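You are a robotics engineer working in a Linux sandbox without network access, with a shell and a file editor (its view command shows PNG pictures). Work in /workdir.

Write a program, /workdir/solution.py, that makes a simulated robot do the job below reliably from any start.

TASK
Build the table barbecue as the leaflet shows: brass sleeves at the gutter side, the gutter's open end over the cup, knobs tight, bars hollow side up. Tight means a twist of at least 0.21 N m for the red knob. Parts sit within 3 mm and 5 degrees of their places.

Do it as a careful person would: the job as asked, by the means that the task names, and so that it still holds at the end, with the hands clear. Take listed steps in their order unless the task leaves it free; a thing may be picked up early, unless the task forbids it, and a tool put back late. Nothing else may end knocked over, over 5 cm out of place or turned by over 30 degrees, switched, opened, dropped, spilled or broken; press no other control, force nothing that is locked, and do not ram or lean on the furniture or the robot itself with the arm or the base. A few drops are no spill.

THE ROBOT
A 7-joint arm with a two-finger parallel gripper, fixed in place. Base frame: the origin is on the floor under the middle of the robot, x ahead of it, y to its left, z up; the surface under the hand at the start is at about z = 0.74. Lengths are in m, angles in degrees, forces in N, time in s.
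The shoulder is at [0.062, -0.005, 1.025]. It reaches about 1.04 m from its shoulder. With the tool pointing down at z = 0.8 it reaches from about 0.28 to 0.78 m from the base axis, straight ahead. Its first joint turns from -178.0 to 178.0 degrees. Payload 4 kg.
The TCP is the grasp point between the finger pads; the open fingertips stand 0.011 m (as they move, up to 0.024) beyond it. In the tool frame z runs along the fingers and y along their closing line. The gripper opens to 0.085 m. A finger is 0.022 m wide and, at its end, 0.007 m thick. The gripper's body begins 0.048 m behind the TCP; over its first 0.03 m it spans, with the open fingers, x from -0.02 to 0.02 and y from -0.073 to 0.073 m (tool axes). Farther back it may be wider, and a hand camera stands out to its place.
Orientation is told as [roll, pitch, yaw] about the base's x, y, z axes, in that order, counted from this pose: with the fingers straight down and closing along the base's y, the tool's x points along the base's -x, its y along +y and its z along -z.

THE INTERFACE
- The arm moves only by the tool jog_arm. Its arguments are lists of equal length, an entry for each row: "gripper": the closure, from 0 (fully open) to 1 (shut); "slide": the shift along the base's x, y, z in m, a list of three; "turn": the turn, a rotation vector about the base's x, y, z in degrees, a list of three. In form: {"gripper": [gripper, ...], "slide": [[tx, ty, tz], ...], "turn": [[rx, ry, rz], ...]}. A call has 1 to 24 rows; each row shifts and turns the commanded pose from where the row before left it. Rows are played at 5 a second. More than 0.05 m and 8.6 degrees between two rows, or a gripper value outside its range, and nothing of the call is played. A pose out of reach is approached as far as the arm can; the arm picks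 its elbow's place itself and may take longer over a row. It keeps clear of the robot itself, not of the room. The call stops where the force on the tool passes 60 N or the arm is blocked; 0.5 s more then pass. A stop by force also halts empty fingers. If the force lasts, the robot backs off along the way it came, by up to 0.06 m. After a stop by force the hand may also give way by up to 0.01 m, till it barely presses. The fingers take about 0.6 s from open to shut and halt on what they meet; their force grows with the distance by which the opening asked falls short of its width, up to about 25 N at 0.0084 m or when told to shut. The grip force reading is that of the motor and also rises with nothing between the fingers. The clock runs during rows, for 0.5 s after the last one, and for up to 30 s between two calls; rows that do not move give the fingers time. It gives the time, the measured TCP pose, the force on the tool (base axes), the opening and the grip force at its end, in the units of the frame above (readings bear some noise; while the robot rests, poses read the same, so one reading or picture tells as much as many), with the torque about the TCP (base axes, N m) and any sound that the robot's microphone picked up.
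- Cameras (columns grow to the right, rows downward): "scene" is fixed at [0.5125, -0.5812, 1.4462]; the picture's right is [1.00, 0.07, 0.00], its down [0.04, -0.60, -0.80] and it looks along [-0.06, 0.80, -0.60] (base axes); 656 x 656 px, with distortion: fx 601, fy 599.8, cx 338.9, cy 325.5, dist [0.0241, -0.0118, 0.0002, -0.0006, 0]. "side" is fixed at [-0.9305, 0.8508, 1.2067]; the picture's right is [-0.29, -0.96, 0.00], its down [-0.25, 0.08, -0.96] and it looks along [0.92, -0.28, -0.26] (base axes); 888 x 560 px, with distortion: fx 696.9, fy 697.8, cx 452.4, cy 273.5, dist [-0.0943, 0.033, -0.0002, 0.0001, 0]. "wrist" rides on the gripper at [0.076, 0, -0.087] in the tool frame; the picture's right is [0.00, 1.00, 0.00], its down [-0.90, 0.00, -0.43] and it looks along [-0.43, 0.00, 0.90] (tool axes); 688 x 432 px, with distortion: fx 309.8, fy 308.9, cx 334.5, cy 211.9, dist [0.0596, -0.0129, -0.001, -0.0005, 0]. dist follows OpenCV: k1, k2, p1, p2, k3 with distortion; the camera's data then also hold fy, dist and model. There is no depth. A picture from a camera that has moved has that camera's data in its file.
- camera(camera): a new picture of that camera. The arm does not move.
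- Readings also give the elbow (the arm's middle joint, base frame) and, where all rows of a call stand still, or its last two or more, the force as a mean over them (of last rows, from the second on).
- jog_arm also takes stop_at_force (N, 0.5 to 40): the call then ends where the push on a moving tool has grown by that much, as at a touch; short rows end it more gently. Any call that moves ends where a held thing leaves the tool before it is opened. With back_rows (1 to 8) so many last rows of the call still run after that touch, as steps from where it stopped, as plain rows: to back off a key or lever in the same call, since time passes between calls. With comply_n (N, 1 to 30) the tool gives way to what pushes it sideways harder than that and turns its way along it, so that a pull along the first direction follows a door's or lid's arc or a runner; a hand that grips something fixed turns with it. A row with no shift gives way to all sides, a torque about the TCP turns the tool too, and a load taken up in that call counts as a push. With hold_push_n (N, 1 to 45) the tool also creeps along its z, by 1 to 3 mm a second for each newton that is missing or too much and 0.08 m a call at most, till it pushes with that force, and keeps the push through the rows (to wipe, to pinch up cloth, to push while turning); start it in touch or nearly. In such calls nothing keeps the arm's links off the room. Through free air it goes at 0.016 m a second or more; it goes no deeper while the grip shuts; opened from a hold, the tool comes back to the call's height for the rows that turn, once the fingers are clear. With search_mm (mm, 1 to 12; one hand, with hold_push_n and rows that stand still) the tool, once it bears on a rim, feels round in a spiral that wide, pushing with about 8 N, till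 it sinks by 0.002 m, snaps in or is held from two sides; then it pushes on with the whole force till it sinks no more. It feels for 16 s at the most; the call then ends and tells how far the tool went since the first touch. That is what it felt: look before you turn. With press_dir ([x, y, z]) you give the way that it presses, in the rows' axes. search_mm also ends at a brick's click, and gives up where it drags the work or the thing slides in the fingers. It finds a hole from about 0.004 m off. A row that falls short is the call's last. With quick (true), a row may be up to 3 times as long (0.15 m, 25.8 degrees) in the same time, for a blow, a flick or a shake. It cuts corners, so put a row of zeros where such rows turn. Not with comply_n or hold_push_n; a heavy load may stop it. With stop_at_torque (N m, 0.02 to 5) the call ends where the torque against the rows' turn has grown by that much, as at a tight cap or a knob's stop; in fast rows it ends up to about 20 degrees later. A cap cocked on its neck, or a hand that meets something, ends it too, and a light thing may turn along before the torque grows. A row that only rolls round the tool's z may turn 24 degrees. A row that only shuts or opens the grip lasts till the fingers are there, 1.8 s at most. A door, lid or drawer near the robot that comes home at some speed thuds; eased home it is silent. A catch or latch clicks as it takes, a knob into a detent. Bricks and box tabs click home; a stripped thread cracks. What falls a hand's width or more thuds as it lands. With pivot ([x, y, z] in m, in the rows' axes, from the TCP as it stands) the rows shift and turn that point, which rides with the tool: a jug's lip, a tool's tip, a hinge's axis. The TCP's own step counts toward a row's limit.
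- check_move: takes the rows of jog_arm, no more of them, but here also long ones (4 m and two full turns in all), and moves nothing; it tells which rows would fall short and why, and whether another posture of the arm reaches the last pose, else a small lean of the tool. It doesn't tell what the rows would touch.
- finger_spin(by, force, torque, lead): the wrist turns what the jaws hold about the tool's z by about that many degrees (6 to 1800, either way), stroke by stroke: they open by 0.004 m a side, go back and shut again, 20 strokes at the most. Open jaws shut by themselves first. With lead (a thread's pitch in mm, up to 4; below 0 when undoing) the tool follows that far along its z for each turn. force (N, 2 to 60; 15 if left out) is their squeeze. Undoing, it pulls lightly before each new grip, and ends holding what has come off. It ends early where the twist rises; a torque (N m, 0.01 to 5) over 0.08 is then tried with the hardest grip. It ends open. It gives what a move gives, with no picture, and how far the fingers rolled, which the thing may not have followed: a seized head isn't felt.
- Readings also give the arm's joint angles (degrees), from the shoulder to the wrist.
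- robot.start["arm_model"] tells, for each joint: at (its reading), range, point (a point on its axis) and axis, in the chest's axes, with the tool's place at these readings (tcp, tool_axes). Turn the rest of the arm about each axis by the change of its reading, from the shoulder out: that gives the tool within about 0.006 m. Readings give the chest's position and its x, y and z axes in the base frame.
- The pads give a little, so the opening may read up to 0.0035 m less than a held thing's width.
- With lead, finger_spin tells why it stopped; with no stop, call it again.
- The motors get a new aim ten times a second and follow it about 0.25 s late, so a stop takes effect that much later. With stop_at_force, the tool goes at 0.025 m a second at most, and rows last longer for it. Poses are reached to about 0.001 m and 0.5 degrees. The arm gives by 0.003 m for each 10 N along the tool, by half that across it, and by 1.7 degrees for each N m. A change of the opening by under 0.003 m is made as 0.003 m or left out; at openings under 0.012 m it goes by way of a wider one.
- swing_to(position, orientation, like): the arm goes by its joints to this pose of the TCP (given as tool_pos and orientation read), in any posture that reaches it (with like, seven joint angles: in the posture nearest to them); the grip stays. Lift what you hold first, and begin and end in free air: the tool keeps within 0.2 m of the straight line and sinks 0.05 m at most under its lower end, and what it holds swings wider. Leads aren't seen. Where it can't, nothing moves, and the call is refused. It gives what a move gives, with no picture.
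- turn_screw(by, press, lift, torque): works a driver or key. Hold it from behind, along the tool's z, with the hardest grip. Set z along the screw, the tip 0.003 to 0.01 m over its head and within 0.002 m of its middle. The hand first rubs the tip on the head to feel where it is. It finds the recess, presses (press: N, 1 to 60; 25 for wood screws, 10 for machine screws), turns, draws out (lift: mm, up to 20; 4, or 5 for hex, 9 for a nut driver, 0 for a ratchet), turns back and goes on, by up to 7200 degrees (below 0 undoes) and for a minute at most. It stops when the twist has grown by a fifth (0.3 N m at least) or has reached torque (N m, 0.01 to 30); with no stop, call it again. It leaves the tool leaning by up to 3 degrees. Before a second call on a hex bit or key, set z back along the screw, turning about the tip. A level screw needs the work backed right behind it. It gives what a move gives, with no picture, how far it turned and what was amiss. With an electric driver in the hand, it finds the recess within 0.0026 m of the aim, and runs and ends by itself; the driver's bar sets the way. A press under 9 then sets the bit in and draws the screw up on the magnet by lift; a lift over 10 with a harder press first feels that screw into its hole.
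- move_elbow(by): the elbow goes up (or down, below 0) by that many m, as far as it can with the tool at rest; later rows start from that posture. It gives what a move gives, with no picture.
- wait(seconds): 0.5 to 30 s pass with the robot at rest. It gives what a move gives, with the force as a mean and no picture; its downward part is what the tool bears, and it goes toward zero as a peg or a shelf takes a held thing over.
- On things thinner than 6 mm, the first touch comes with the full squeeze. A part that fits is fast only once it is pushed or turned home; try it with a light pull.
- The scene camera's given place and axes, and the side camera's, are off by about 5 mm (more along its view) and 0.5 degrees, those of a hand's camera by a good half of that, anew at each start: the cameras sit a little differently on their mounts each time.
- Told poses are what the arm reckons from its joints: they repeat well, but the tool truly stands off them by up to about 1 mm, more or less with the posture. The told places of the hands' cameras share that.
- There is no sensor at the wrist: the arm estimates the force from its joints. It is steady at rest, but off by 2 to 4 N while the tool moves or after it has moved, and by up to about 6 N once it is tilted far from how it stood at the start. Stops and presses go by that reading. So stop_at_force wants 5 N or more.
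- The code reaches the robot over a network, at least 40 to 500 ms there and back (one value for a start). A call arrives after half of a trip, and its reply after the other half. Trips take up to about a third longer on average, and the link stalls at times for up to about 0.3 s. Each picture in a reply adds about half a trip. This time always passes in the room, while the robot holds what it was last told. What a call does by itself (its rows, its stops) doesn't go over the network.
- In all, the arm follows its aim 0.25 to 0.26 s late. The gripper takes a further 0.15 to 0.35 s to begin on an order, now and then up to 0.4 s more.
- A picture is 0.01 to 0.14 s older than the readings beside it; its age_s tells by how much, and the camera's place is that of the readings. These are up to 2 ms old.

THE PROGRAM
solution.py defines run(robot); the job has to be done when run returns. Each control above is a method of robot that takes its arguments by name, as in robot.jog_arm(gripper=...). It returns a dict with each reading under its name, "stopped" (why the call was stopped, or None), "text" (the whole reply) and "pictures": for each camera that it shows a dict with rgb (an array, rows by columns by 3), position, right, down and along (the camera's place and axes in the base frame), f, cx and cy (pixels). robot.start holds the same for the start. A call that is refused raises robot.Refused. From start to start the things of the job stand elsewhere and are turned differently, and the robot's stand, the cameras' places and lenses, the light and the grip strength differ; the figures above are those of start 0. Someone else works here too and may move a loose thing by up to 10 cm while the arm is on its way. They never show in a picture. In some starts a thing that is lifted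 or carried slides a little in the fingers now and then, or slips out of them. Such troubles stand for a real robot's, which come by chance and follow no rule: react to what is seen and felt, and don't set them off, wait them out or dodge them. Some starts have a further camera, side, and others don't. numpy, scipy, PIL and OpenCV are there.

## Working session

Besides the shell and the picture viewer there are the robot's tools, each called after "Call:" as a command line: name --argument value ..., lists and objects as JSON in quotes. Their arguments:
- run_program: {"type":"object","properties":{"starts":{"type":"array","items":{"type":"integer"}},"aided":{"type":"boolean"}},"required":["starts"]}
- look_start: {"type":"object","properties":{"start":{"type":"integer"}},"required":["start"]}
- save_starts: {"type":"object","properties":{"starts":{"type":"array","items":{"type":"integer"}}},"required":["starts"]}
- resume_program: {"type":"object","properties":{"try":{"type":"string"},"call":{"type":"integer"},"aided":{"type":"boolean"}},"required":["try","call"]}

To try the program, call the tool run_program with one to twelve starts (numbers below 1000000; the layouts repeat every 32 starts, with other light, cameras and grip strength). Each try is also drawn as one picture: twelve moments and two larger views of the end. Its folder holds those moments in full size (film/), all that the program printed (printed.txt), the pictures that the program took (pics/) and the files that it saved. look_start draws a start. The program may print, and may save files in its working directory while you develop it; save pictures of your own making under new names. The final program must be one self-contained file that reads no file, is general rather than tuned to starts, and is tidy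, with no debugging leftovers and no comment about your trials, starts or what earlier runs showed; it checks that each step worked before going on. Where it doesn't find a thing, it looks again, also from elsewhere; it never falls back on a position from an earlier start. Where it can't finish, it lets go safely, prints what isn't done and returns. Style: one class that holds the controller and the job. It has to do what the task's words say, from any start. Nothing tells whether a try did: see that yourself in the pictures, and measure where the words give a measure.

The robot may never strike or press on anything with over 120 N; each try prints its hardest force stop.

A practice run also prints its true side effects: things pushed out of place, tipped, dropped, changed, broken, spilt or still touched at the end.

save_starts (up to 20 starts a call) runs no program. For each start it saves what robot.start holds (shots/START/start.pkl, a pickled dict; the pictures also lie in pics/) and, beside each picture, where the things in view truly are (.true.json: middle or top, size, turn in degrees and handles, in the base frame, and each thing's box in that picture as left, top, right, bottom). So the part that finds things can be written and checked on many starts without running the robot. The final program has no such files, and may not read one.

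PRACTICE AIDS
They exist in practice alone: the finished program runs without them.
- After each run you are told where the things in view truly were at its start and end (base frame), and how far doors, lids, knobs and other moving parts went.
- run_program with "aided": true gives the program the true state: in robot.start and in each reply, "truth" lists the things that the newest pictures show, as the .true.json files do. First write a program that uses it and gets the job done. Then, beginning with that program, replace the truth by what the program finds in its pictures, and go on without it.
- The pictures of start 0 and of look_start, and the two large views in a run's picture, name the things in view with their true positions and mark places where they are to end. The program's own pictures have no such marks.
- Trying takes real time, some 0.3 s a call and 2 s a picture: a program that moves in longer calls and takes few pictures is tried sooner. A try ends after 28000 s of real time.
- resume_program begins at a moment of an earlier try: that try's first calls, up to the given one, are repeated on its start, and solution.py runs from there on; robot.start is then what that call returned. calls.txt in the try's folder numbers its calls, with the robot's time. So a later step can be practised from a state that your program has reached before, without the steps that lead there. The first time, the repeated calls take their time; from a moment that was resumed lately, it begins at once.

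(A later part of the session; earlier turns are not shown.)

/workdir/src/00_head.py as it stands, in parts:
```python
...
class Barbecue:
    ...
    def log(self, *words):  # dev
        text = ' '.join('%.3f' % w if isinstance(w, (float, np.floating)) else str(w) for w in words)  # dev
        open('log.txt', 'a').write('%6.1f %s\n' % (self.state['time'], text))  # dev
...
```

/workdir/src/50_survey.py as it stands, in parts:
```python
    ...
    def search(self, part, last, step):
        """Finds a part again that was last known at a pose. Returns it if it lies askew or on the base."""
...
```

Call:
run_program --starts '[13,14,15,17,18,19,22,27]' --aided true

```text
start 13: the program ran to its end; ended at 1206 s after 819 calls; force stops 0; side effects: none; picture: runs/032_start13/film.png
truly, at the start (base frame, m): firebrick middle [0.612, 0.131, 0.751], turned 44.0 degrees; firebrick middle [0.667, 0.057, 0.751], turned 50.0 degrees; fat cup middle [0.878, 0.391, 0.757], turned 39.0 degrees; fat gutter middle [0.405, 0.329, 0.75], turned -48.0 degrees; notched rail middle [0.776, 0.076, 0.748], turned 44.0 degrees; short brass sleeve middle [0.274, 0.363, 0.751], turned 138.0 degrees; short brass sleeve middle [0.379, 0.259, 0.751], turned 91.0 degrees; notched rail middle [0.842, 0.0, 0.748], turned 35.0 degrees; long black sleeve middle [0.534, 0.142, 0.756], turned -82.0 degrees; long black sleeve middle [0.483, 0.093, 0.756], turned -165.0 degrees; grill bar middle [0.299, 0.462, 0.751], turned -44.0 degrees; grill bar middle [0.305, 0.536, 0.751], turned -49.0 degrees; grill bar middle [0.238, 0.548, 0.751], turned -47.0 degrees; grill bar middle [0.193, 0.568, 0.751], turned -46.0 degrees; grill bar middle [0.159, 0.648, 0.751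], turned -39.0 degrees; grill bar middle [0.112, 0.753, 0.751], turned -49.0 degrees
truly, at the end (base frame, m): firebrick middle [0.595, 0.454, 0.775], turned -45.0 degrees; firebrick middle [0.536, 0.395, 0.775], turned -45.0 degrees; fat cup middle [0.575, 0.246, 0.766], turned 55.0 degrees; fat gutter middle [0.484, 0.344, 0.8], turned -45.0 degrees; notched rail middle [0.69, 0.085, 0.748], turned 15.0 degrees; short brass sleeve middle [0.414, 0.463, 0.801], turned -150.0 degrees; short brass sleeve middle [0.605, 0.272, 0.801], turned 145.0 degrees; notched rail middle [0.842, 0.0, 0.748], turned 35.0 degrees; long black sleeve middle [0.526, 0.576, 0.806], turned -98.0 degrees; long black sleeve middle [0.718, 0.386, 0.806], turned 164.0 degrees; grill bar middle [0.299, 0.462, 0.751], turned -44.0 degrees; grill bar middle [0.305, 0.536, 0.751], turned -49.0 degrees; grill bar middle [0.238, 0.548, 0.751], turned -47.0 degrees; grill bar middle [0.193, 0.568, 0.751], turned -46.0 degrees; grill bar middle [0.159, 0.648, 0.751], turned -39.0 degrees; grill bar middle [0.112, 0.753, 0.751], turned -49.0 degrees
Not done: step 9, the rail is not in its place.
Not done: step 10, the rail is not in its place.
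Not done: step 11, the knob is not in its place.
Not done: step 12, the knob is not in its place.
Not done: step 13, the knob is not in its place.
Not done: step 14, the knob is not in its place.
Not done: step 15, the bar is not in its place.
Not done: step 16, the bar is not in its place.
Not done: step 17, the bar is not in its place.
Not done: step 18, the bar is not in its place.
Not done: step 19, the bar is not in its place.
Not done: step 20, the bar is not in its place.

start 14: the program ran to its end; ended at 3348 s after 2628 calls; force stops 0; side effects: none; picture: runs/032_start14/film.png
truly, at the start (base frame, m): firebrick middle [0.542, 0.061, 0.751], turned 41.0 degrees; firebrick middle [0.612, 0.004, 0.751], turned 43.0 degrees; fat cup middle [0.789, 0.155, 0.757], turned 76.0 degrees; fat gutter middle [0.326, 0.238, 0.75], turned -41.0 degrees; notched rail middle [0.678, -0.027, 0.748], turned 47.0 degrees; short brass sleeve middle [0.227, 0.267, 0.751], turned -52.0 degrees; short brass sleeve middle [0.255, 0.189, 0.751], turned -34.0 degrees; notched rail middle [0.754, -0.095, 0.748], turned 50.0 degrees; long black sleeve middle [0.428, 0.126, 0.756], turned 48.0 degrees; long black sleeve middle [0.429, 0.049, 0.756], turned 104.0 degrees; grill bar middle [0.221, 0.386, 0.751], turned -45.0 degrees; grill bar middle [0.202, 0.433, 0.751], turned -47.0 degrees; grill bar middle [0.187, 0.5, 0.751], turned -46.0 degrees; grill bar middle [0.123, 0.5, 0.751], turned -46.0 degrees; grill bar middle [0.087, 0.532, 0.751], turned -44.0 degrees; grill bar middle [0.044, 0.597, 0.751], turned -60.0 degrees
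truly, at the end (base frame, m): firebrick middle [0.525, 0.382, 0.775], turned -45.0 degrees; firebrick middle [0.478, 0.141, 0.78], turned -109.0 degrees; fat cup middle [0.567, 0.143, 0.757], turned 0.0 degrees; fat gutter middle [0.567, 0.072, 0.75], turned -135.0 degrees; notched rail middle [0.678, -0.027, 0.748], turned 47.0 degrees; short brass sleeve middle [0.343, 0.393, 0.801], turned -143.0 degrees; short brass sleeve middle [0.583, 0.018, 0.751], turned 145.0 degrees; notched rail middle [0.754, -0.095, 0.748], turned 50.0 degrees; long black sleeve middle [0.428, 0.126, 0.756], turned 48.0 degrees; long black sleeve middle [0.427, 0.043, 0.756], turned 99.0 degrees; grill bar middle [0.221, 0.386, 0.751], turned -45.0 degrees; grill bar middle [0.202, 0.433, 0.751], turned -47.0 degrees; grill bar middle [0.187, 0.5, 0.751], turned -46.0 degrees; grill bar middle [0.123, 0.5, 0.751], turned -46.0 degrees; grill bar middle [0.087, 0.532, 0.751], turned -44.0 degrees; grill bar middle [0.044, 0.597, 0.751], turned -60.0 degrees
Not done: step 2, the brick is not in its place.
Not done: step 3, the cup is not in its place.
Not done: step 4, the gutter is not in its place.
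Not done: step 6, the brass sleeve is not in its place.
Not done: step 7, the black sleeve is not in its place.
Not done: step 8, the black sleeve is not in its place.
Not done: step 9, the rail is not in its place.
Not done: step 10, the rail is not in its place.
Not done: step 11, the knob is not in its place.
Not done: step 12, the knob is not in its place.
Not done: step 13, the knob is not in its place.
Not done: step 14, the knob is not in its place.
Not done: step 15, the bar is not in its place.
Not done: step 16, the bar is not in its place.
Not done: step 17, the bar is not in its place.
Not done: step 18, the bar is not in its place.
Not done: step 19, the bar is not in its place.
Not done: step 20, the bar is not in its place.

start 15: the program ran to its end; ended at 1040 s after 611 calls; force stops 0; side effects: none; picture: runs/032_start15/film.png
truly, at the start (base frame, m): firebrick middle [0.551, 0.204, 0.751], turned 41.0 degrees; firebrick middle [0.627, 0.135, 0.751], turned 55.0 degrees; fat cup middle [0.718, 0.341, 0.757], turned 77.0 degrees; fat gutter middle [0.372, 0.34, 0.75], turned -48.0 degrees; notched rail middle [0.848, 0.098, 0.748], turned -149.0 degrees; short brass sleeve middle [0.246, 0.476, 0.751], turned 154.0 degrees; short brass sleeve middle [0.253, 0.353, 0.751], turned -50.0 degrees; notched rail middle [0.746, 0.11, 0.748], turned 46.0 degrees; long black sleeve middle [0.374, 0.183, 0.756], turned -23.0 degrees; long black sleeve middle [0.421, 0.2, 0.756], turned -16.0 degrees; grill bar middle [0.226, 0.529, 0.751], turned -41.0 degrees; grill bar middle [0.207, 0.585, 0.751], turned -45.0 degrees; grill bar middle [0.14, 0.592, 0.751], turned -44.0 degrees; grill bar middle [0.122, 0.639, 0.751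], turned -46.0 degrees; grill bar middle [0.125, 0.713, 0.751], turned -47.0 degrees; grill bar middle [0.082, 0.769, 0.751], turned 141.0 degrees
truly, at the end (base frame, m): firebrick middle [0.523, 0.523, 0.775], turned 135.0 degrees; firebrick middle [0.466, 0.468, 0.775], turned 135.0 degrees; fat cup middle [0.503, 0.317, 0.766], turned 106.0 degrees; fat gutter middle [0.413, 0.414, 0.8], turned -45.0 degrees; notched rail middle [0.439, 0.438, 0.82], turned -45.0 degrees; short brass sleeve middle [0.343, 0.534, 0.801], turned 173.0 degrees; short brass sleeve middle [0.535, 0.342, 0.801], turned -140.0 degrees; notched rail middle [0.552, 0.552, 0.83], turned 135.0 degrees; long black sleeve middle [0.647, 0.456, 0.806], turned -83.0 degrees; long black sleeve middle [0.456, 0.648, 0.806], turned -61.0 degrees; grill bar middle [0.453, 0.538, 0.831], turned -45.0 degrees; grill bar middle [0.425, 0.566, 0.831], turned -45.0 degrees; grill bar middle [0.382, 0.553, 0.837], turned -43.0 degrees; grill bar middle [0.481, 0.51, 0.831], turned -45.0 degrees; grill bar middle [0.509, 0.481, 0.831], turned 135.0 degrees; grill bar middle [0.538, 0.453, 0.831], turned 135.0 degrees
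Not done: step 11, the knob is not in its place.
Not done: step 12, the knob is not in its place.
Not done: step 13, the knob is not in its place.
Not done: step 14, the knob is not in its place.
Not done: step 20, the bar is not in its place.

start 17: the program ran to its end; ended at 1224 s after 585 calls; force stops 0; side effects: none; picture: runs/032_start17/film.png
truly, at the start (base frame, m): firebrick middle [0.654, 0.11, 0.751], turned 51.0 degrees; firebrick middle [0.701, 0.028, 0.751], turned 48.0 degrees; fat cup middle [0.818, 0.149, 0.757], turned 147.0 degrees; fat gutter middle [0.436, 0.28, 0.75], turned -40.0 degrees; notched rail middle [0.788, 0.016, 0.748], turned 43.0 degrees; short brass sleeve middle [0.297, 0.324, 0.751], turned -35.0 degrees; short brass sleeve middle [0.376, 0.234, 0.751], turned -12.0 degrees; notched rail middle [0.864, -0.06, 0.748], turned 72.0 degrees; long black sleeve middle [0.586, 0.154, 0.756], turned -66.0 degrees; long black sleeve middle [0.539, 0.108, 0.756], turned -60.0 degrees; grill bar middle [0.323, 0.414, 0.751], turned -43.0 degrees; grill bar middle [0.293, 0.462, 0.751], turned -43.0 degrees; grill bar middle [0.264, 0.497, 0.751], turned -44.0 degrees; grill bar middle [0.228, 0.532, 0.751], turned -46.0 degrees; grill bar middle [0.175, 0.565, 0.751], turned -45.0 degrees; grill bar middle [0.125, 0.655, 0.751], turned -57.0 degrees
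truly, at the end (base frame, m): firebrick middle [0.63, 0.418, 0.775], turned -45.0 degrees; firebrick middle [0.573, 0.361, 0.775], turned -45.0 degrees; fat cup middle [0.61, 0.21, 0.766], turned 178.0 degrees; fat gutter middle [0.517, 0.307, 0.8], turned -45.0 degrees; notched rail middle [0.658, 0.446, 0.83], turned -45.0 degrees; short brass sleeve middle [0.449, 0.428, 0.801], turned -96.0 degrees; short brass sleeve middle [0.641, 0.237, 0.801], turned 38.0 degrees; notched rail middle [0.562, 0.303, 0.804], turned -50.0 degrees; long black sleeve middle [0.563, 0.541, 0.806], turned -51.0 degrees; long black sleeve middle [0.753, 0.351, 0.806], turned 6.0 degrees; grill bar middle [0.323, 0.414, 0.751], turned -43.0 degrees; grill bar middle [0.293, 0.462, 0.751], turned -43.0 degrees; grill bar middle [0.264, 0.497, 0.751], turned -44.0 degrees; grill bar middle [0.228, 0.532, 0.751], turned -46.0 degrees; grill bar middle [0.175, 0.565, 0.751], turned -45.0 degrees; grill bar middle [0.125, 0.655, 0.751], turned -57.0 degrees
Not done: step 10, the rail is not in its place.
Not done: step 11, the knob is not in its place.
Not done: step 12, the knob is not in its place.
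Not done: step 13, the knob is not in its place.
Not done: step 14, the knob is not in its place.
Not done: step 15, the bar is not in its place.
Not done: step 16, the bar is not in its place.
Not done: step 17, the bar is not in its place.
Not done: step 18, the bar is not in its place.
Not done: step 19, the bar is not in its place.
Not done: step 20, the bar is not in its place.

start 18: the program ran to its end; ended at 1333 s after 815 calls; force stops 0; side effects: none; picture: runs/032_start18/film.png
truly, at the start (base frame, m): firebrick middle [0.585, 0.17, 0.751], turned 42.0 degrees; firebrick middle [0.631, 0.084, 0.751], turned 48.0 degrees; fat cup middle [0.817, 0.259, 0.757], turned 33.0 degrees; fat gutter middle [0.4, 0.323, 0.75], turned -50.0 degrees; notched rail middle [0.771, 0.091, 0.748], turned -128.0 degrees; short brass sleeve middle [0.224, 0.393, 0.751], turned -146.0 degrees; short brass sleeve middle [0.372, 0.275, 0.751], turned -131.0 degrees; notched rail middle [0.82, 0.009, 0.748], turned -149.0 degrees; long black sleeve middle [0.389, 0.228, 0.756], turned -42.0 degrees; long black sleeve middle [0.478, 0.091, 0.756], turned -110.0 degrees; grill bar middle [0.252, 0.5, 0.751], turned 135.0 degrees; grill bar middle [0.216, 0.527, 0.751], turned -45.0 degrees; grill bar middle [0.197, 0.57, 0.751], turned -43.0 degrees; grill bar middle [0.178, 0.628, 0.751], turned -46.0 degrees; grill bar middle [0.116, 0.645, 0.751], turned -38.0 degrees; grill bar middle [0.061, 0.726, 0.751], turned 114.0 degrees
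truly, at the end (base frame, m): firebrick middle [0.559, 0.488, 0.775], turned -45.0 degrees; firebrick middle [0.501, 0.431, 0.775], turned -45.0 degrees; fat cup middle [0.539, 0.281, 0.766], turned 77.0 degrees; fat gutter middle [0.449, 0.379, 0.8], turned -45.0 degrees; notched rail middle [0.711, 0.105, 0.748], turned -135.0 degrees; short brass sleeve middle [0.378, 0.498, 0.801], turned -99.0 degrees; short brass sleeve middle [0.57, 0.307, 0.801], turned -81.0 degrees; notched rail middle [0.82, 0.009, 0.748], turned -149.0 degrees; long black sleeve middle [0.492, 0.612, 0.806], turned -87.0 degrees; long black sleeve middle [0.682, 0.422, 0.806], turned -36.0 degrees; grill bar middle [0.252, 0.5, 0.751], turned 135.0 degrees; grill bar middle [0.216, 0.527, 0.751], turned -45.0 degrees; grill bar middle [0.197, 0.57, 0.751], turned -43.0 degrees; grill bar middle [0.178, 0.628, 0.751], turned -46.0 degrees; grill bar middle [0.116, 0.645, 0.751], turned -38.0 degrees; grill bar middle [0.061, 0.726, 0.751], turned 114.0 degrees
Not done: step 9, the rail is not in its place.
Not done: step 10, the rail is not in its place.
Not done: step 11, the knob is not in its place.
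Not done: step 12, the knob is not in its place.
Not done: step 13, the knob is not in its place.
Not done: step 14, the knob is not in its place.
Not done: step 15, the bar is not in its place.
Not done: step 16, the bar is not in its place.
Not done: step 17, the bar is not in its place.
Not done: step 18, the bar is not in its place.
Not done: step 19, the bar is not in its place.
Not done: step 20, the bar is not in its place.

start 19: the program ran to its end; ended at 1174 s after 543 calls; force stops 0; side effects: none; picture: runs/032_start19/film.png
truly, at the start (base frame, m): firebrick middle [0.491, 0.223, 0.751], turned 41.0 degrees; firebrick middle [0.562, 0.169, 0.751], turned 47.0 degrees; fat cup middle [0.681, 0.264, 0.757], turned -41.0 degrees; fat gutter middle [0.34, 0.387, 0.75], turned -47.0 degrees; notched rail middle [0.679, 0.172, 0.748], turned 45.0 degrees; short brass sleeve middle [0.147, 0.43, 0.751], turned -46.0 degrees; short brass sleeve middle [0.266, 0.387, 0.751], turned 14.0 degrees; notched rail middle [0.709, 0.055, 0.748], turned -154.0 degrees; long black sleeve middle [0.298, 0.296, 0.756], turned -63.0 degrees; long black sleeve middle [0.374, 0.272, 0.756], turned -52.0 degrees; grill bar middle [0.183, 0.555, 0.751], turned -44.0 degrees; grill bar middle [0.198, 0.63, 0.751], turned -45.0 degrees; grill bar middle [0.123, 0.643, 0.751], turned -46.0 degrees; grill bar middle [0.086, 0.665, 0.751], turned -46.0 degrees; grill bar middle [0.051, 0.7, 0.751], turned -47.0 degrees; grill bar middle [-0.02, 0.783, 0.751], turned -25.0 degrees
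truly, at the end (base frame, m): firebrick middle [0.431, 0.5, 0.775], turned 135.0 degrees; firebrick middle [0.488, 0.559, 0.775], turned 135.0 degrees; fat cup middle [0.469, 0.351, 0.766], turned -12.0 degrees; fat gutter middle [0.309, 0.468, 0.75], turned -37.0 degrees; notched rail middle [0.585, 0.488, 0.796], turned 102.0 degrees; short brass sleeve middle [0.499, 0.377, 0.801], turned -125.0 degrees; short brass sleeve middle [0.307, 0.568, 0.801], turned -32.0 degrees; notched rail middle [0.516, 0.587, 0.83], turned -45.0 degrees; long black sleeve middle [0.42, 0.681, 0.806], turned -106.0 degrees; long black sleeve middle [0.612, 0.492, 0.806], turned 8.0 degrees; grill bar middle [0.183, 0.555, 0.751], turned -44.0 degrees; grill bar middle [0.198, 0.63, 0.751], turned -45.0 degrees; grill bar middle [0.123, 0.643, 0.751], turned -46.0 degrees; grill bar middle [0.086, 0.665, 0.751], turned -46.0 degrees; grill bar middle [0.051, 0.7, 0.751], turned -47.0 degrees; grill bar middle [-0.02, 0.783, 0.751], turned -25.0 degrees
Not done: step 4, the gutter is not in its place.
Not done: step 10, the rail is not in its place.
Not done: step 11, the knob is not in its place.
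Not done: step 12, the knob is not in its place.
Not done: step 13, the knob is not in its place.
Not done: step 14, the knob is not in its place.
Not done: step 15, the bar is not in its place.
Not done: step 16, the bar is not in its place.
Not done: step 17, the bar is not in its place.
Not done: step 18, the bar is not in its place.
Not done: step 19, the bar is not in its place.
Not done: step 20, the bar is not in its place.

start 22: the program ran to its end; ended at 1305 s after 628 calls; force stops 0; side effects: none; picture: runs/032_start22/film.png
truly, at the start (base frame, m): firebrick middle [0.612, 0.131, 0.751], turned 44.0 degrees; firebrick middle [0.684, 0.074, 0.751], turned 48.0 degrees; fat cup middle [0.892, 0.232, 0.757], turned 78.0 degrees; fat gutter middle [0.373, 0.318, 0.75], turned -42.0 degrees; notched rail middle [0.757, 0.053, 0.748], turned 44.0 degrees; short brass sleeve middle [0.25, 0.34, 0.751], turned -60.0 degrees; short brass sleeve middle [0.316, 0.263, 0.751], turned -40.0 degrees; notched rail middle [0.865, 0.052, 0.748], turned 36.0 degrees; long black sleeve middle [0.492, 0.193, 0.756], turned -29.0 degrees; long black sleeve middle [0.465, 0.162, 0.756], turned -125.0 degrees; grill bar middle [0.299, 0.462, 0.751], turned -44.0 degrees; grill bar middle [0.254, 0.493, 0.751], turned -44.0 degrees; grill bar middle [0.228, 0.532, 0.751], turned -44.0 degrees; grill bar middle [0.191, 0.571, 0.751], turned -43.0 degrees; grill bar middle [0.165, 0.609, 0.751], turned -44.0 degrees; grill bar middle [0.126, 0.642, 0.751], turned -44.0 degrees
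truly, at the end (base frame, m): firebrick middle [0.595, 0.454, 0.775], turned -45.0 degrees; firebrick middle [0.538, 0.396, 0.775], turned -45.0 degrees; fat cup middle [0.573, 0.246, 0.766], turned 123.0 degrees; fat gutter middle [0.485, 0.342, 0.8], turned -45.0 degrees; notched rail middle [0.623, 0.482, 0.83], turned -45.0 degrees; short brass sleeve middle [0.414, 0.464, 0.801], turned -7.0 degrees; short brass sleeve middle [0.604, 0.272, 0.801], turned -129.0 degrees; notched rail middle [0.508, 0.368, 0.82], turned -45.0 degrees; long black sleeve middle [0.527, 0.577, 0.806], turned -67.0 degrees; long black sleeve middle [0.718, 0.386, 0.806], turned -65.0 degrees; grill bar middle [0.495, 0.496, 0.831], turned -45.0 degrees; grill bar middle [0.371, 0.541, 0.751], turned -55.0 degrees; grill bar middle [0.522, 0.467, 0.83], turned -45.0 degrees; grill bar middle [0.551, 0.439, 0.831], turned -45.0 degrees; grill bar middle [0.579, 0.41, 0.83], turned -45.0 degrees; grill bar middle [0.608, 0.382, 0.831], turned -45.0 degrees
Not done: step 11, the knob is not in its place.
Not done: step 12, the knob is not in its place.
Not done: step 13, the knob is not in its place.
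Not done: step 14, the knob is not in its place.
Not done: step 20, the bar is not in its place.

start 27: the program ran to its end; ended at 1297 s after 691 calls; force stops 1, the hardest at 60 N; side effects: none; picture: runs/032_start27/film.png
truly, at the start (base frame, m): firebrick middle [0.612, 0.06, 0.751], turned 44.0 degrees; firebrick middle [0.666, 0.006, 0.751], turned 47.0 degrees; fat cup middle [0.806, 0.174, 0.757], turned 141.0 degrees; fat gutter middle [0.411, 0.204, 0.75], turned -47.0 degrees; notched rail middle [0.753, -0.015, 0.748], turned 45.0 degrees; short brass sleeve middle [0.344, 0.205, 0.751], turned -126.0 degrees; short brass sleeve middle [0.319, 0.165, 0.751], turned -137.0 degrees; notched rail middle [0.895, -0.098, 0.748], turned -87.0 degrees; long black sleeve middle [0.366, 0.12, 0.756], turned 99.0 degrees; long black sleeve middle [0.496, 0.05, 0.756], turned -50.0 degrees; grill bar middle [0.299, 0.391, 0.751], turned -44.0 degrees; grill bar middle [0.256, 0.421, 0.751], turned -46.0 degrees; grill bar middle [0.214, 0.447, 0.751], turned -41.0 degrees; grill bar middle [0.193, 0.497, 0.751], turned -46.0 degrees; grill bar middle [0.17, 0.541, 0.751], turned -43.0 degrees; grill bar middle [0.145, 0.677, 0.751], turned 156.0 degrees
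truly, at the end (base frame, m): firebrick middle [0.595, 0.384, 0.775], turned -45.0 degrees; firebrick middle [0.538, 0.326, 0.775], turned -45.0 degrees; fat cup middle [0.574, 0.176, 0.766], turned 171.0 degrees; fat gutter middle [0.484, 0.272, 0.804], turned -47.0 degrees; notched rail middle [0.623, 0.412, 0.83], turned -45.0 degrees; short brass sleeve middle [0.415, 0.394, 0.801], turned -22.0 degrees; short brass sleeve middle [0.604, 0.202, 0.801], turned 102.0 degrees; notched rail middle [0.51, 0.298, 0.82], turned -46.0 degrees; long black sleeve middle [0.528, 0.506, 0.806], turned -158.0 degrees; long black sleeve middle [0.718, 0.314, 0.806], turned -66.0 degrees; grill bar middle [0.496, 0.426, 0.831], turned -45.0 degrees; grill bar middle [0.636, 0.283, 0.831], turned -45.0 degrees; grill bar middle [0.524, 0.397, 0.831], turned -45.0 degrees; grill bar middle [0.58, 0.34, 0.831], turned -45.0 degrees; grill bar middle [0.552, 0.369, 0.831], turned -45.0 degrees; grill bar middle [0.609, 0.312, 0.831], turned 135.0 degrees
Not done: step 11, the knob is not in its place.
Not done: step 12, the knob is not in its place.
Not done: step 13, the knob is not in its place.
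Not done: step 14, the knob is not in its place.
```

```bash
cd /workdir; cat > dev/ev.py <<'E'
import sys,re
for d in sys.argv[1:]:
    print('==',d); last=None; n=0
    for l in open('/workdir/runs/%s/log.txt'%d):
        l=l.rstrip()
        if re.search(r'STEP|NOTE|FAILED|NO PLAN|DONE|rescan \{\'',l) and not re.search('NOTE follow|straightened|NOTE travel stopped.*held thing',l):
            if 'STEP' in l: last=l; n=0; continue
            if 'DONE' in l and 'True' in l and n==0: continue
            if last: print(re.sub(r'(\d)\.\d+',r'\1',last)[:130]); last=None
            n+=1
            if 'NOTE askew' in l: l=re.sub(r"', '.*'\]","]",l)
            if 'FAILED' in l: l=re.sub('stopped in.*held at','..',l); l=re.sub(r'the held thing.*held at','..',l)
            print('   ',re.sub(r'(\d)\.\d+(?=[ \]])',r'\1',l[7:])[:110])
E
python dev/ev.py 032_start13 032_start18 | head -120
```

```text
== 032_start13
  39 STEP brick [0 40 24 | 0 0 -0] pitch 20 roll 0 cost 0 from [239 -174 -0 | 0 -0 89]
    FAILED 63 None held at None
    NOTE truth [[224, -116, 11, 0]]
    NOTE ask 1 [241 -174 -0 | 0 0 88]
    NOTE askew ['0.74/642] [223 -118 0 | 1 -0 87]
  76 STEP brick [0 40 24 | 0 0 -0] pitch 20 roll 0 cost 0 from [224 -116 -0 | 0 -0 88]
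    NOTE drop within 0.085
    NOTE travel the held thing left the tool (test) [ 60.  57.  40.  55. -16.  68. -62.]
    FAILED 61 .. [43 11 123 | 0 0 16]
    NOTE truth [[88, -17, 59, 0]]
    NOTE ask 2 [71 -8 124 | 0 0 27]
    NOTE askew ['0.89/661] [87 -17 47 | 0 0 32]
    NOTE found askew [87 -17 47 | 0 0 32]
 416 STEP rail [0 80 82 | 6 0 -0] pitch 10 roll 6 cost 3 from [394 -96 -0 | -0 0 88]
    NOTE drop within 0.086
    NOTE travel the held thing left the tool (test) [ 45.  63.  32.  33. -23.  79. -58.]
    FAILED 24 .. [80 65 131 | 5 0 16]
    NOTE truth [[112, 19, 56, 179]]
    NOTE ask 3 [112 57 132 | 4 -0 23]
    NOTE askew ['0.30/1286] [62 2 32 | -0 -8 18]
    NOTE askew ['0.36/1018] [134 36 53 | -83 4 19]
    NOTE askew ['0.34/965] [96 40 55 | 96 -8 18]
    NOTE askew ['0.45/816] [106 16 58 | -179 -7 18]
    NOTE found askew [106 16 58 | -179 -7 18]
 451 STEP rail [313 -143 19 | 125 0 60] pitch 0 roll 0 cost 0 from [106 16 58 | -179 -7 18]
    NOTE ask 4 [313 -143 0 | 0 0 60]
    NOTE askew ['0.59/1559] [324 -144 0 | 0 0 54]
 539 STEP rail [313 -143 19 | 125 0 60] pitch 0 roll 0 cost 0 from [325 -144 16 | -180 -0 54]
    NOTE ask 5 [313 -143 0 | 0 0 60]
    NOTE askew ['0.59/1559] [326 -151 0 | -0 0 59]
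 601 STEP rail [313 -143 19 | 125 0 60] pitch 0 roll 0 cost 0 from [326 -151 16 | 180 0 59]
    NOTE ask 6 [313 -143 0 | 0 0 60]
    NOTE askew ['0.59/1559] [326 -151 0 | -0 -0 59]
 662 STEP rail [313 -143 19 | 125 0 60] pitch 0 roll 0 cost 0 from [326 -151 16 | 180 -0 59]
    NOTE ask 7 [313 -143 0 | 0 0 60]
    NOTE askew ['0.59/1559] [327 -151 0 | -0 -0 60]
 730 STEP rail [313 -143 19 | 125 0 60] pitch 0 roll 0 cost 0 from [327 -151 16 | 180 -0 60]
    NOTE ask 8 [313 -143 0 | 0 0 60]
    NOTE askew ['0.57/1559] [327 -151 1 | -0 -0 60]
 793 STEP rail [313 -143 19 | 125 0 60] pitch 0 roll 0 cost 0 from [327 -151 16 | 180 -0 60]
    NOTE ask 9 [313 -143 0 | 0 0 60]
    NOTE askew ['0.59/1559] [326 -151 0 | -0 -0 60]
 858 STEP rail [313 -143 19 | 125 0 60] pitch 0 roll 0 cost 0 from [326 -151 16 | -180 -0 60]
    NOTE ask 10 [313 -143 0 | 0 0 60]
    NOTE askew ['0.59/1559] [327 -152 0 | -0 -0 59]
 923 STEP rail [313 -143 19 | 125 0 60] pitch 0 roll 0 cost 0 from [327 -152 16 | 180 -0 59]
    NOTE ask 11 [313 -143 0 | 0 0 60]
    NOTE askew ['0.58/1559] [327 -151 0 | -0 0 59]
 985 STEP rail [313 -143 19 | 125 0 60] pitch 0 roll 0 cost 0 from [327 -152 16 | 180 0 59]
    NOTE ask 12 [313 -143 0 | 0 0 60]
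    NOTE askew ['0.59/1559] [327 -151 0 | -0 -0 59]
1055 STEP rail [313 -143 19 | 125 0 60] pitch 0 roll 0 cost 0 from [327 -151 16 | 180 -0 59]
    NOTE ask 13 [313 -143 0 | 0 0 60]
    NOTE askew ['0.58/1559] [327 -151 0 | 0 0 60]
1121 STEP rail [313 -143 19 | 125 0 60] pitch 0 roll 0 cost 0 from [326 -151 16 | -180 -0 60]
    NOTE ask 14 [313 -143 0 | 0 0 60]
    NOTE askew ['0.59/1559] [327 -151 0 | -0 0 60]
    DONE 8 False [  1.  42. -21.  65.  16.  68.  48.]
== 032_start18
  44 STEP brick [0 40 24 | 0 0 0] pitch 15 roll 0 cost 1 from [242 -167 -0 | 0 -0 87]
    NOTE drop within 0.030
    NOTE travel the held thing left the tool (test) [ 61.  70.  41.  32. -23.  84. -86.]
    FAILED 61 .. [0 39 67 | -0 -0 0]
    NOTE truth [[19, 26, 40, 0]]
    NOTE ask 1 [25 18 66 | 0 0 9]
    NOTE askew ['0.98/582] [17 26 28 | 1 0 5]
    NOTE found askew [17 26 28 | 1 0 5]
 463 STEP rail [0 80 82 | 6 0 0] pitch 10 roll 6 cost 3 from [429 -91 0 | 0 -0 96]
    NOTE drop within 0.104
    NOTE travel the held thing left the tool (test) [ 46.  62.  15.  31.  -6.  79. -71.]
    FAILED 24 .. [66 72 131 | 5 0 13]
    NOTE truth [[130, 39, 52, 176]]
    NOTE ask 2 [101 67 132 | 4 0 20]
    NOTE askew ['0.54/1441] [129 38 44 | -1 4 11]
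    NOTE askew ['0.44/1059] [131 30 50 | -87 4 11]
    NOTE askew ['0.45/1091] [128 46 48 | 79 4 11]
    NOTE askew ['0.85/919] [130 38 59 | 178 4 11]
    NOTE found askew [130 38 59 | 178 4 11]
 504 STEP rail [338 -143 20 | 125 -0 60] pitch 15 roll 0 cost 0 from [130 38 59 | 178 4 11]
    NOTE ask 3 [338 -143 0 | 0 0 60]
    NOTE askew ['0.59/1559] [352 -152 -0 | -0 0 60]
 597 STEP rail [361 -125 19 | 125 0 90] pitch 0 roll 0 cost 0 from [352 -152 16 | 180 0 60]
    NOTE ask 4 [361 -125 0 | 0 0 90]
    NOTE askew ['0.61/1559] [377 -124 0 | -1 -0 90]
 664 STEP rail [361 -125 19 | 125 0 90] pitch 0 roll 0 cost 0 from [377 -124 16 | 180 -0 90]
    NOTE ask 5 [361 -125 0 | 0 0 90]
    NOTE askew ['0.60/1559] [377 -124 0 | -1 -0 89]
 734 STEP rail [361 -125 19 | 125 0 90] pitch 0 roll 0 cost 0 from [377 -124 16 | 180 0 89]
    NOTE ask 6 [361 -125 0 | 0 0 90]
    NOTE askew ['0.50/1559] [378 -124 0 | -1 -0 89]
 810 STEP rail [361 -125 19 | 125 0 90] pitch 0 roll 0 cost 0 from [377 -124 16 | 180 -0 89]
    NOTE ask 7 [361 -125 0 | 0 0 90]
    NOTE askew ['0.61/1559] [377 -125 0 | -0 -0 90]
 878 STEP rail [361 -125 19 | 125 0 90] pitch 0 roll 0 cost 0 from [377 -124 16 | 180 0 90]
    NOTE ask 8 [361 -125 0 | 0 0 90]
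    NOTE askew ['0.61/1559] [378 -124 -0 | -1 -0 90]
 948 STEP rail [361 -125 19 | 125 0 90] pitch 0 roll 0 cost 0 from [378 -124 16 | 180 -0 90]
    NOTE ask 9 [361 -125 0 | 0 0 90]
    NOTE askew ['0.61/1558] [378 -124 0 | -1 -0 90]
1027 STEP rail [361 -125 19 | 125 0 90] pitch 0 roll 0 cost 0 from [377 -124 16 | 180 0 90]
    NOTE ask 10 [361 -125 0 | 0 0 90]
    NOTE askew ['0.60/1559] [378 -124 0 | -1 -0 90]
1098 STEP rail [361 -125 19 | 125 0 90] pitch 0 roll 0 cost 0 from [377 -124 16 | 180 -0 90]
    NOTE ask 11 [361 -125 0 | 0 0 90]
    NOTE askew ['0.52/1555] [378 -124 0 | -1 -0 90]
1169 STEP rail [361 -125 19 | 125 0 90] pitch 0 roll 0 cost 0 from [378 -124 16 | 180 -0 90]
    NOTE ask 12 [361 -125 0 | 0 0 90]
    NOTE askew ['0.61/1559] [378 -124 0 | -1 -0 90]
1246 STEP rail [361 -125 19 | 125 0 90] pitch 0 roll 0 cost 0 from [377 -124 16 | 180 0 90]
    NOTE ask 13 [361 -125 0 | 0 0 90]
    NOTE askew ['0.60/1559] [378 -124 0 | -1 -0 90]
    DONE 8 False [ 16.  41.  17.  64. -13.  68. -49.]
```

```bash
cd /workdir; python dev/ev.py 032_start15 032_start17 032_start19 032_start22 032_start27 | grep -v "held thing left\|NOTE ask [0-9]" | cut -c1-120 | awk '/NOTE askew/{c++; if(c>6) next} !/NOTE askew/{c=0} {print}' | head -230
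```

```text
== 032_start15
  71 STEP brick [-0 40 24 | 0 0 180] pitch 15 roll 0 cost 1 from [244 -165 -0 | 0 0 86]
    NOTE drop within 0.082
    FAILED 61 .. [26 16 115 | 0 0 169]
    NOTE truth [[63, -12, 50, 6]]
    NOTE askew ['0.93/588] [63 -12 38 | 0 5 162]
    NOTE found askew [63 -12 38 | 0 5 162]
 495 STEP rail [-0 -80 72 | 0 0 180] pitch 25 roll 0 cost 0 from [529 -28 -0 | 0 0 76]
    NOTE drop within 0.051
    FAILED 24 .. [13 -71 118 | -0 0 176]
    NOTE truth [[51, -46, 55, 0]]
    NOTE askew ['0.65/1344] [50 -45 47 | 0 0 175]
    NOTE found askew [50 -45 47 | 0 0 175]
 666 STEP bar [-20 0 79 | 0 -3 90] pitch 20 roll 0 cost 0 from [-319 -184 -0 | 0 -0 90]
    NOTE drop within 0.112
    FAILED 30 .. [-85 -22 124 | -0 -2 90]
    NOTE truth [[-122, -40, 97, 5]]
    NOTE askew ['0.54/2565] [-122 -38 89 | 3 -5 90]
    NOTE askew ['0.41/2416] [-88 4 99 | -47 -3 90]
    NOTE askew ['0.39/2233] [-112 -8 97 | 57 -3 90]
    NOTE askew ['0.48/1634] [-87 11 109 | -80 -3 90]
    NOTE askew ['0.46/1512] [-134 -15 111 | 102 -5 90]
    NOTE askew ['0.65/1960] [-113 -20 120 | -157 -3 91]
    NOTE found askew [-113 -20 120 | -157 -3 91]
 777 STEP bar [20 -0 79 | 0 -3 90] pitch 20 roll 0 cost 0 from [-415 -109 -0 | -0 0 88]
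    NOTE drop within 0.175
    FAILED 30 .. [-111 -0 148 | 0 -2 89]
    NOTE truth [[-122, -40, 97, 5], [-164, -6, 45, 18]]
    NOTE askew ['0.79/2082] [-160 -6 35 | -17 0 90]
    NOTE found askew [-161 -5 35 | -16 0 90]
 917 STEP bar [60 -0 79 | 0 -3 90] pitch 20 roll 0 cost 0 from [-485 -100 -0 | -0 0 96]
    NO PLAN bar
    NO PLAN bar
    NO PLAN bar
    NO PLAN bar
    DONE 19 False [ 78.  30. -13.  84.  13.  34. -10.]
== 032_start17
 185 STEP gutter [-0 -116 50 | 0 0 0] pitch 20 roll 0 cost 0 from [-40 -193 -0 | -0 0 4]
    NOTE drop within 0.049
    FAILED 32 .. [-6 -129 82 | 0 0 1]
    NOTE truth [[-28, -168, 10, 0]]
    NOTE askew ['0.74/1695] [-26 -169 -0 | -8 1 0]
 535 STEP rail [0 -80 72 | 0 0 0] pitch 10 roll 0 cost 0 from [250 -275 0 | 0 0 0]
    NOTE drop within 0.023
    FAILED 24 .. [-0 -79 118 | -0 -0 0]
    NOTE truth [[32, -89, 64, 41]]
    NOTE askew ['0.34/1393] [33 -84 57 | 2 -5 -5]
    NOTE askew ['0.33/1207] [42 -121 80 | -83 1 -0]
    NOTE askew ['0.36/941] [-0 -96 73 | 88 -8 -4]
    NOTE askew ['0.53/934] [37 -113 89 | -179 0 -0]
    NOTE found askew [-18 -113 89 | -179 0 -0]
 570 STEP rail [350 -263 19 | 125 0 180] pitch 0 roll 0 cost 0 from [-18 -113 89 | -179 0 -0]
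    FAILED 6 None held at [-18 -115 90 | -179 0 -0]
    NOTE truth [[32, -89, 64, 41]]
    NOTE askew ['0.37/1450] [-45 -113 76 | 4 -0 -0]
    NOTE askew ['0.30/1049] [27 -120 92 | -85 -4 -0]
    NOTE askew ['0.26/930] [14 -77 80 | 84 -2 0]
    NOTE askew ['0.41/831] [37 -114 90 | -177 -1 -0]
    NOTE found askew [37 -114 90 | -177 -1 -0]
 632 STEP rail [350 -263 19 | 125 0 180] pitch 0 roll 0 cost 0 from [37 -114 90 | -177 -1 -0]
    FAILED 6 None held at [37 -117 90 | -177 -2 -0]
    NOTE truth [[32, -89, 64, 41]]
    NOTE askew ['0.33/1270] [-16 -114 68 | 5 3 -0]
    NOTE askew ['0.30/1218] [59 -122 78 | -77 3 -0]
    NOTE askew ['0.38/966] [36 -106 80 | 100 -0 -0]
    NOTE askew ['0.56/911] [46 -116 85 | -173 2 -0]
    NOTE found askew [34 -116 81 | -174 3 -1]
 693 STEP rail [350 -263 19 | 125 0 180] pitch 0 roll 0 cost 0 from [34 -116 81 | -174 3 -1]
    FAILED 5 None held at [26 -119 81 | -174 3 -0]
    NOTE truth [[32, -89, 64, 41]]
    NOTE askew ['0.38/1405] [-20 -113 72 | 11 0 -0]
    NOTE askew ['0.28/1124] [-21 -105 61 | -93 -0 -0]
    NOTE askew ['0.44/1004] [34 -108 74 | 93 -0 -0]
    NOTE askew ['0.55/877] [36 -116 81 | -177 3 -0]
    NOTE found askew [34 -117 79 | -175 1 -0]
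 755 STEP rail [350 -263 19 | 125 0 180] pitch 0 roll 0 cost 0 from [34 -117 79 | -175 1 -0]
    FAILED 6 None held at [30 -118 79 | -175 1 -0]
    NOTE truth [[32, -89, 64, 41]]
    NOTE askew ['0.37/1398] [-17 -114 67 | 4 3 -0]
    NOTE askew ['0.33/1136] [35 -123 74 | -80 5 -1]
    NOTE askew ['0.37/956] [47 -106 82 | 101 1 -0]
    NOTE askew ['0.53/904] [33 -116 81 | -174 4 -1]
    NOTE found askew [33 -116 81 | -174 4 -1]
 815 STEP rail [350 -263 19 | 125 0 180] pitch 0 roll 0 cost 0 from [33 -116 81 | -174 4 -1]
    FAILED 5 None held at [43 -119 79 | -174 5 -0]
    NOTE truth [[32, -89, 64, 41]]
    NOTE askew ['0.37/1430] [31 -115 65 | 4 2 -0]
    NOTE askew ['0.35/1112] [41 -124 73 | -80 4 -0]
    NOTE askew ['0.40/999] [49 -108 78 | 96 3 -0]
    NOTE askew ['0.54/916] [46 -117 80 | -175 3 -0]
    NOTE found askew [46 -117 80 | -175 3 -0]
 878 STEP rail [350 -263 19 | 125 0 180] pitch 0 roll 0 cost 0 from [46 -117 80 | -175 3 -0]
    FAILED 5 None held at [49 -119 80 | -175 3 -0]
    NOTE truth [[32, -89, 64, 41]]
    NOTE askew ['0.33/1324] [63 -115 72 | 6 -0 -1]
    NOTE askew ['0.32/1204] [39 -123 72 | -78 4 -0]
    NOTE askew ['0.40/1032] [35 -109 73 | 93 -0 -0]
    NOTE askew ['0.53/912] [37 -116 80 | -174 3 -0]
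    NOTE found askew [37 -116 80 | -174 3 -0]
 940 STEP rail [350 -263 19 | 125 0 180] pitch 0 roll 0 cost 0 from [37 -116 80 | -174 3 -0]
    FAILED 5 None held at [39 -119 79 | -174 4 0]
    NOTE truth [[32, -89, 64, 41]]
    NOTE askew ['0.39/1430] [-14 -115 74 | 5 1 -0]
    NOTE askew ['0.31/1233] [67 -106 73 | -91 -3 0]
    NOTE askew ['0.41/1011] [34 -108 74 | 94 -0 -0]
    NOTE askew ['0.54/849] [37 -117 79 | -173 2 -0]
    NOTE found askew [37 -117 79 | -173 2 -0]
1003 STEP rail [350 -263 19 | 125 0 180] pitch 0 roll 0 cost 0 from [37 -117 79 | -173 2 -0]
    FAILED 6 None held at [35 -118 79 | -173 2 0]
    NOTE truth [[32, -89, 64, 41]]
    NOTE askew ['0.39/1364] [-21 -114 67 | 5 1 -0]
    NOTE askew ['0.27/1191] [12 -101 79 | -88 -1 -4]
    NOTE askew ['0.34/985] [20 -85 66 | 90 3 -4]
    NOTE askew ['0.55/889] [35 -117 81 | -175 2 -0]
    NOTE found askew [35 -117 81 | -175 2 -0]
1065 STEP rail [350 -263 19 | 125 0 180] pitch 0 roll 0 cost 0 from [35 -117 81 | -175 2 -0]
    FAILED 5 None held at [37 -118 80 | -175 2 0]
    NOTE truth [[32, -89, 64, 41]]
    NOTE askew ['0.33/1253] [-16 -114 68 | 4 3 -0]
    NOTE askew ['0.28/1107] [38 -124 69 | -76 4 -0]
    NOTE askew ['0.37/1004] [37 -107 79 | 105 0 -0]
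    NOTE askew ['0.55/898] [46 -116 81 | -175 3 -0]
    NOTE found askew [46 -116 81 | -175 3 -0]
1127 STEP rail [350 -263 19 | 125 0 180] pitch 0 roll 0 cost 0 from [46 -116 81 | -175 3 -0]
    FAILED 5 None held at [48 -118 80 | -175 3 -0]
    NOTE truth [[32, -89, 64, 41]]
    NOTE askew ['0.37/1382] [-11 -114 68 | 5 3 -0]
    NOTE askew ['0.33/1172] [41 -123 73 | -80 4 -1]
    NOTE askew ['0.34/1003] [40 -108 77 | 96 3 -0]
    NOTE askew ['0.55/920] [38 -116 81 | -176 4 -0]
    NOTE found askew [38 -116 81 | -176 4 -0]
    DONE 9 False [ 11.  36. -32.  78.  21.  65.  44.]
== 032_start19
 179 STEP gutter [-0 -116 50 | 0 0 -0] pitch 20 roll 0 cost 0 from [16 -185 -0 | -0 0 -2]
    FAILED 34 None held at None
    NOTE truth [[-62, -150, 10, 0]]
    NOTE askew ['0.66/1488] [-35 -150 -0 | 3 -2 -3]
 201 STEP gutter [-0 -116 50 | 0 0 -0] pitch 15 roll 0 cost 0 from [-38 -150 -0 | 0 -0 -3]
    NOTE drop within 0.060
    FAILED 32 .. [-31 -150 84 | 0 -0 -3]
    NOTE truth [[-62, -151, 10, 0]]
    NOTE askew ['0.59/1585] [-28 -144 35 | -9 1 7]
    NOTE found askew [-28 -144 35 | -9 1 7]
 243 STEP gutter [-0 -116 50 | 0 0 -0] pitch 20 roll 0 cost 0 from [-28 -143 35 | -9 1 7]
    FAILED 13 None held at [-40 -143 35 | -9 1 7]
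    NOTE truth [[-62, -151, 10, 0]]
    NOTE askew ['0.77/1604] [-61 -153 0 | -8 0 7]
 289 STEP gutter [-50 -150 0 | 0 0 -0] pitch 35 roll 0 cost 2 from [-63 -150 -0 | 0 -0 7]
    FAILED 36 None held at None
    NOTE truth []
    NOTE askew ['0.80/1602] [-62 -150 -2 | 1 0 7]
 326 STEP gutter [-50 -150 0 | 0 0 -0] pitch 35 roll 0 cost 2 from [-63 -150 -0 | 0 0 7]
    FAILED 36 None held at None
    NOTE truth []
    NOTE askew ['0.75/1603] [-62 -150 -2 | 1 -0 7]
 364 STEP gutter [-50 -150 0 | 0 0 -0] pitch 40 roll 0 cost 2 from [-63 -150 -0 | 0 0 7]
    FAILED 35 None held at None
    NOTE truth []
    NOTE askew ['0.72/1691] [-62 -154 1 | -9 0 7]
 402 STEP gutter [-50 -150 0 | 0 0 -0] pitch 35 roll 0 cost 2 from [-63 -151 -0 | 0 0 7]
    FAILED 39 None held at None
    NOTE truth []
    NOTE askew ['0.75/1608] [-62 -150 -2 | 1 0 7]
 438 STEP gutter [-50 -150 0 | 0 0 -0] pitch 35 roll 0 cost 2 from [-63 -150 -0 | 0 0 7]
    FAILED 36 None held at None
    NOTE truth []
    NOTE askew ['0.76/1603] [-62 -150 -2 | 1 -0 7]
 473 STEP gutter [-50 -150 0 | 0 0 -0] pitch 35 roll 0 cost 2 from [-63 -150 -0 | 0 0 7]
    FAILED 35 None held at None
    NOTE truth []
    NOTE askew ['0.73/1691] [-60 -152 -1 | -3 0 7]
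 509 STEP gutter [-50 -150 0 | 0 0 -0] pitch 35 roll 0 cost 2 from [-63 -151 0 | 0 0 7]
    FAILED 36 None held at None
    NOTE truth []
    NOTE askew ['0.77/1603] [-62 -153 0 | -8 0 7]
 546 STEP gutter [-50 -150 0 | 0 0 -0] pitch 35 roll 0 cost 2 from [-63 -151 -0 | 0 -0 7]
    FAILED 35 None held at None
    NOTE truth []
    NOTE askew ['0.76/1603] [-62 -153 0 | -7 0 7]
 584 STEP gutter [-50 -150 0 | 0 0 -0] pitch 35 roll 0 cost 2 from [-63 -150 -0 | 0 0 7]
    FAILED 35 None held at None
    NOTE truth []
    NOTE askew ['0.74/1688] [-78 -149 11 | -5 0 7]
    DONE 3 False [ 34.  36. -43.  82.  27.  67. -78.]
 806 STEP rail [0 80 82 | -6 0 180] pitch 10 roll 6 cost 3 from [407 -98 -0 | 0 0 89]
    NOTE drop within 0.117
    FAILED 25 .. [87 65 131 | -4 -0 163]
    NOTE truth [[120, 57, 56, 0]]
    NOTE askew ['0.76/1490] [120 59 48 | -5 -0 154]
    NOTE found askew [120 59 48 | -5 -0 154]
 845 STEP rail [223 -150 0 | 0 0 29] pitch 25 roll 0 cost 5 from [120 59 48 | -5 -0 154]
    FAILED 8 None held at [117 56 49 | 5 -0 -26]
    NOTE truth []
    NOTE askew ['0.78/1491] [119 61 48 | 5 -0 -33]
    NOTE found askew [119 61 48 | 5 -0 -33]
 896 STEP rail [0 80 82 | -6 0 180] pitch 10 roll 6 cost 3 from [511 -160 -0 | 0 0 70]
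    NO PLAN rail
    NO PLAN rail
    NO PLAN rail
    NO PLAN rail
    DONE 9 False [89. 33.  1. 78. -0. 36.  0.]
== 032_start22
  89 STEP brick [0 40 24 | 0 0 0] pitch 20 roll 0 cost 0 from [241 -174 -0 | -0 0 89]
    FAILED 63 None held at None
    NOTE truth [[220, -97, 11, 0]]
    NOTE askew ['0.35/668] [217 -202 -0 | 1 0 88]
 137 STEP brick [0 40 24 | 0 0 0] pitch 20 roll 0 cost 0 from [220 -96 -0 | 0 0 88]
    NOTE drop within 0.063
    FAILED 61 .. [29 22 124 | 0 -0 12]
    NOTE truth [[72, -3, 50, 8]]
    NOTE askew ['0.92/739] [74 -3 38 | -4 -6 27]
    NOTE found askew [74 -3 38 | -4 -6 27]
 649 STEP rail [0 -80 72 | 0 0 0] pitch 25 roll 0 cost 0 from [474 -49 -0 | -0 0 80]
    NOTE drop within 0.136
    FAILED 24 .. [116 -34 92 | 0 0 22]
    NOTE truth [[123, -33, 56, 0]]
    NOTE askew ['0.81/1450] [123 -33 48 | 0 0 23]
    NOTE found askew [123 -33 48 | 0 0 23]
 806 STEP bar [-60 0 79 | 0 -3 90] pitch 15 roll 0 cost 0 from [-268 -171 -0 | 0 -0 90]
    NOTE drop within 0.112
    FAILED 30 .. [-113 -42 122 | 0 -2 90]
    NOTE truth [[-220, -56, 11, 0]]
    NOTE askew ['0.55/2256] [-110 -3 93 | 9 -3 90]
    NOTE askew ['0.29/2290] [-106 -19 96 | -55 -4 90]
    NOTE askew ['0.37/2125] [-132 -5 97 | 56 -3 90]
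    NOTE askew ['0.40/1808] [-94 -19 118 | -97 -7 92]
    NOTE askew ['0.45/1735] [-119 -20 106 | 83 -3 90]
    NOTE askew ['0.30/1588] [-117 -5 121 | -169 -3 90]
    NOTE found askew [-110 -3 93 | 9 -3 90]
 851 STEP bar [-175 -150 0 | 0 0 150] pitch 5 roll 0 cost 2 from [-110 -3 93 | 9 -3 90]
```

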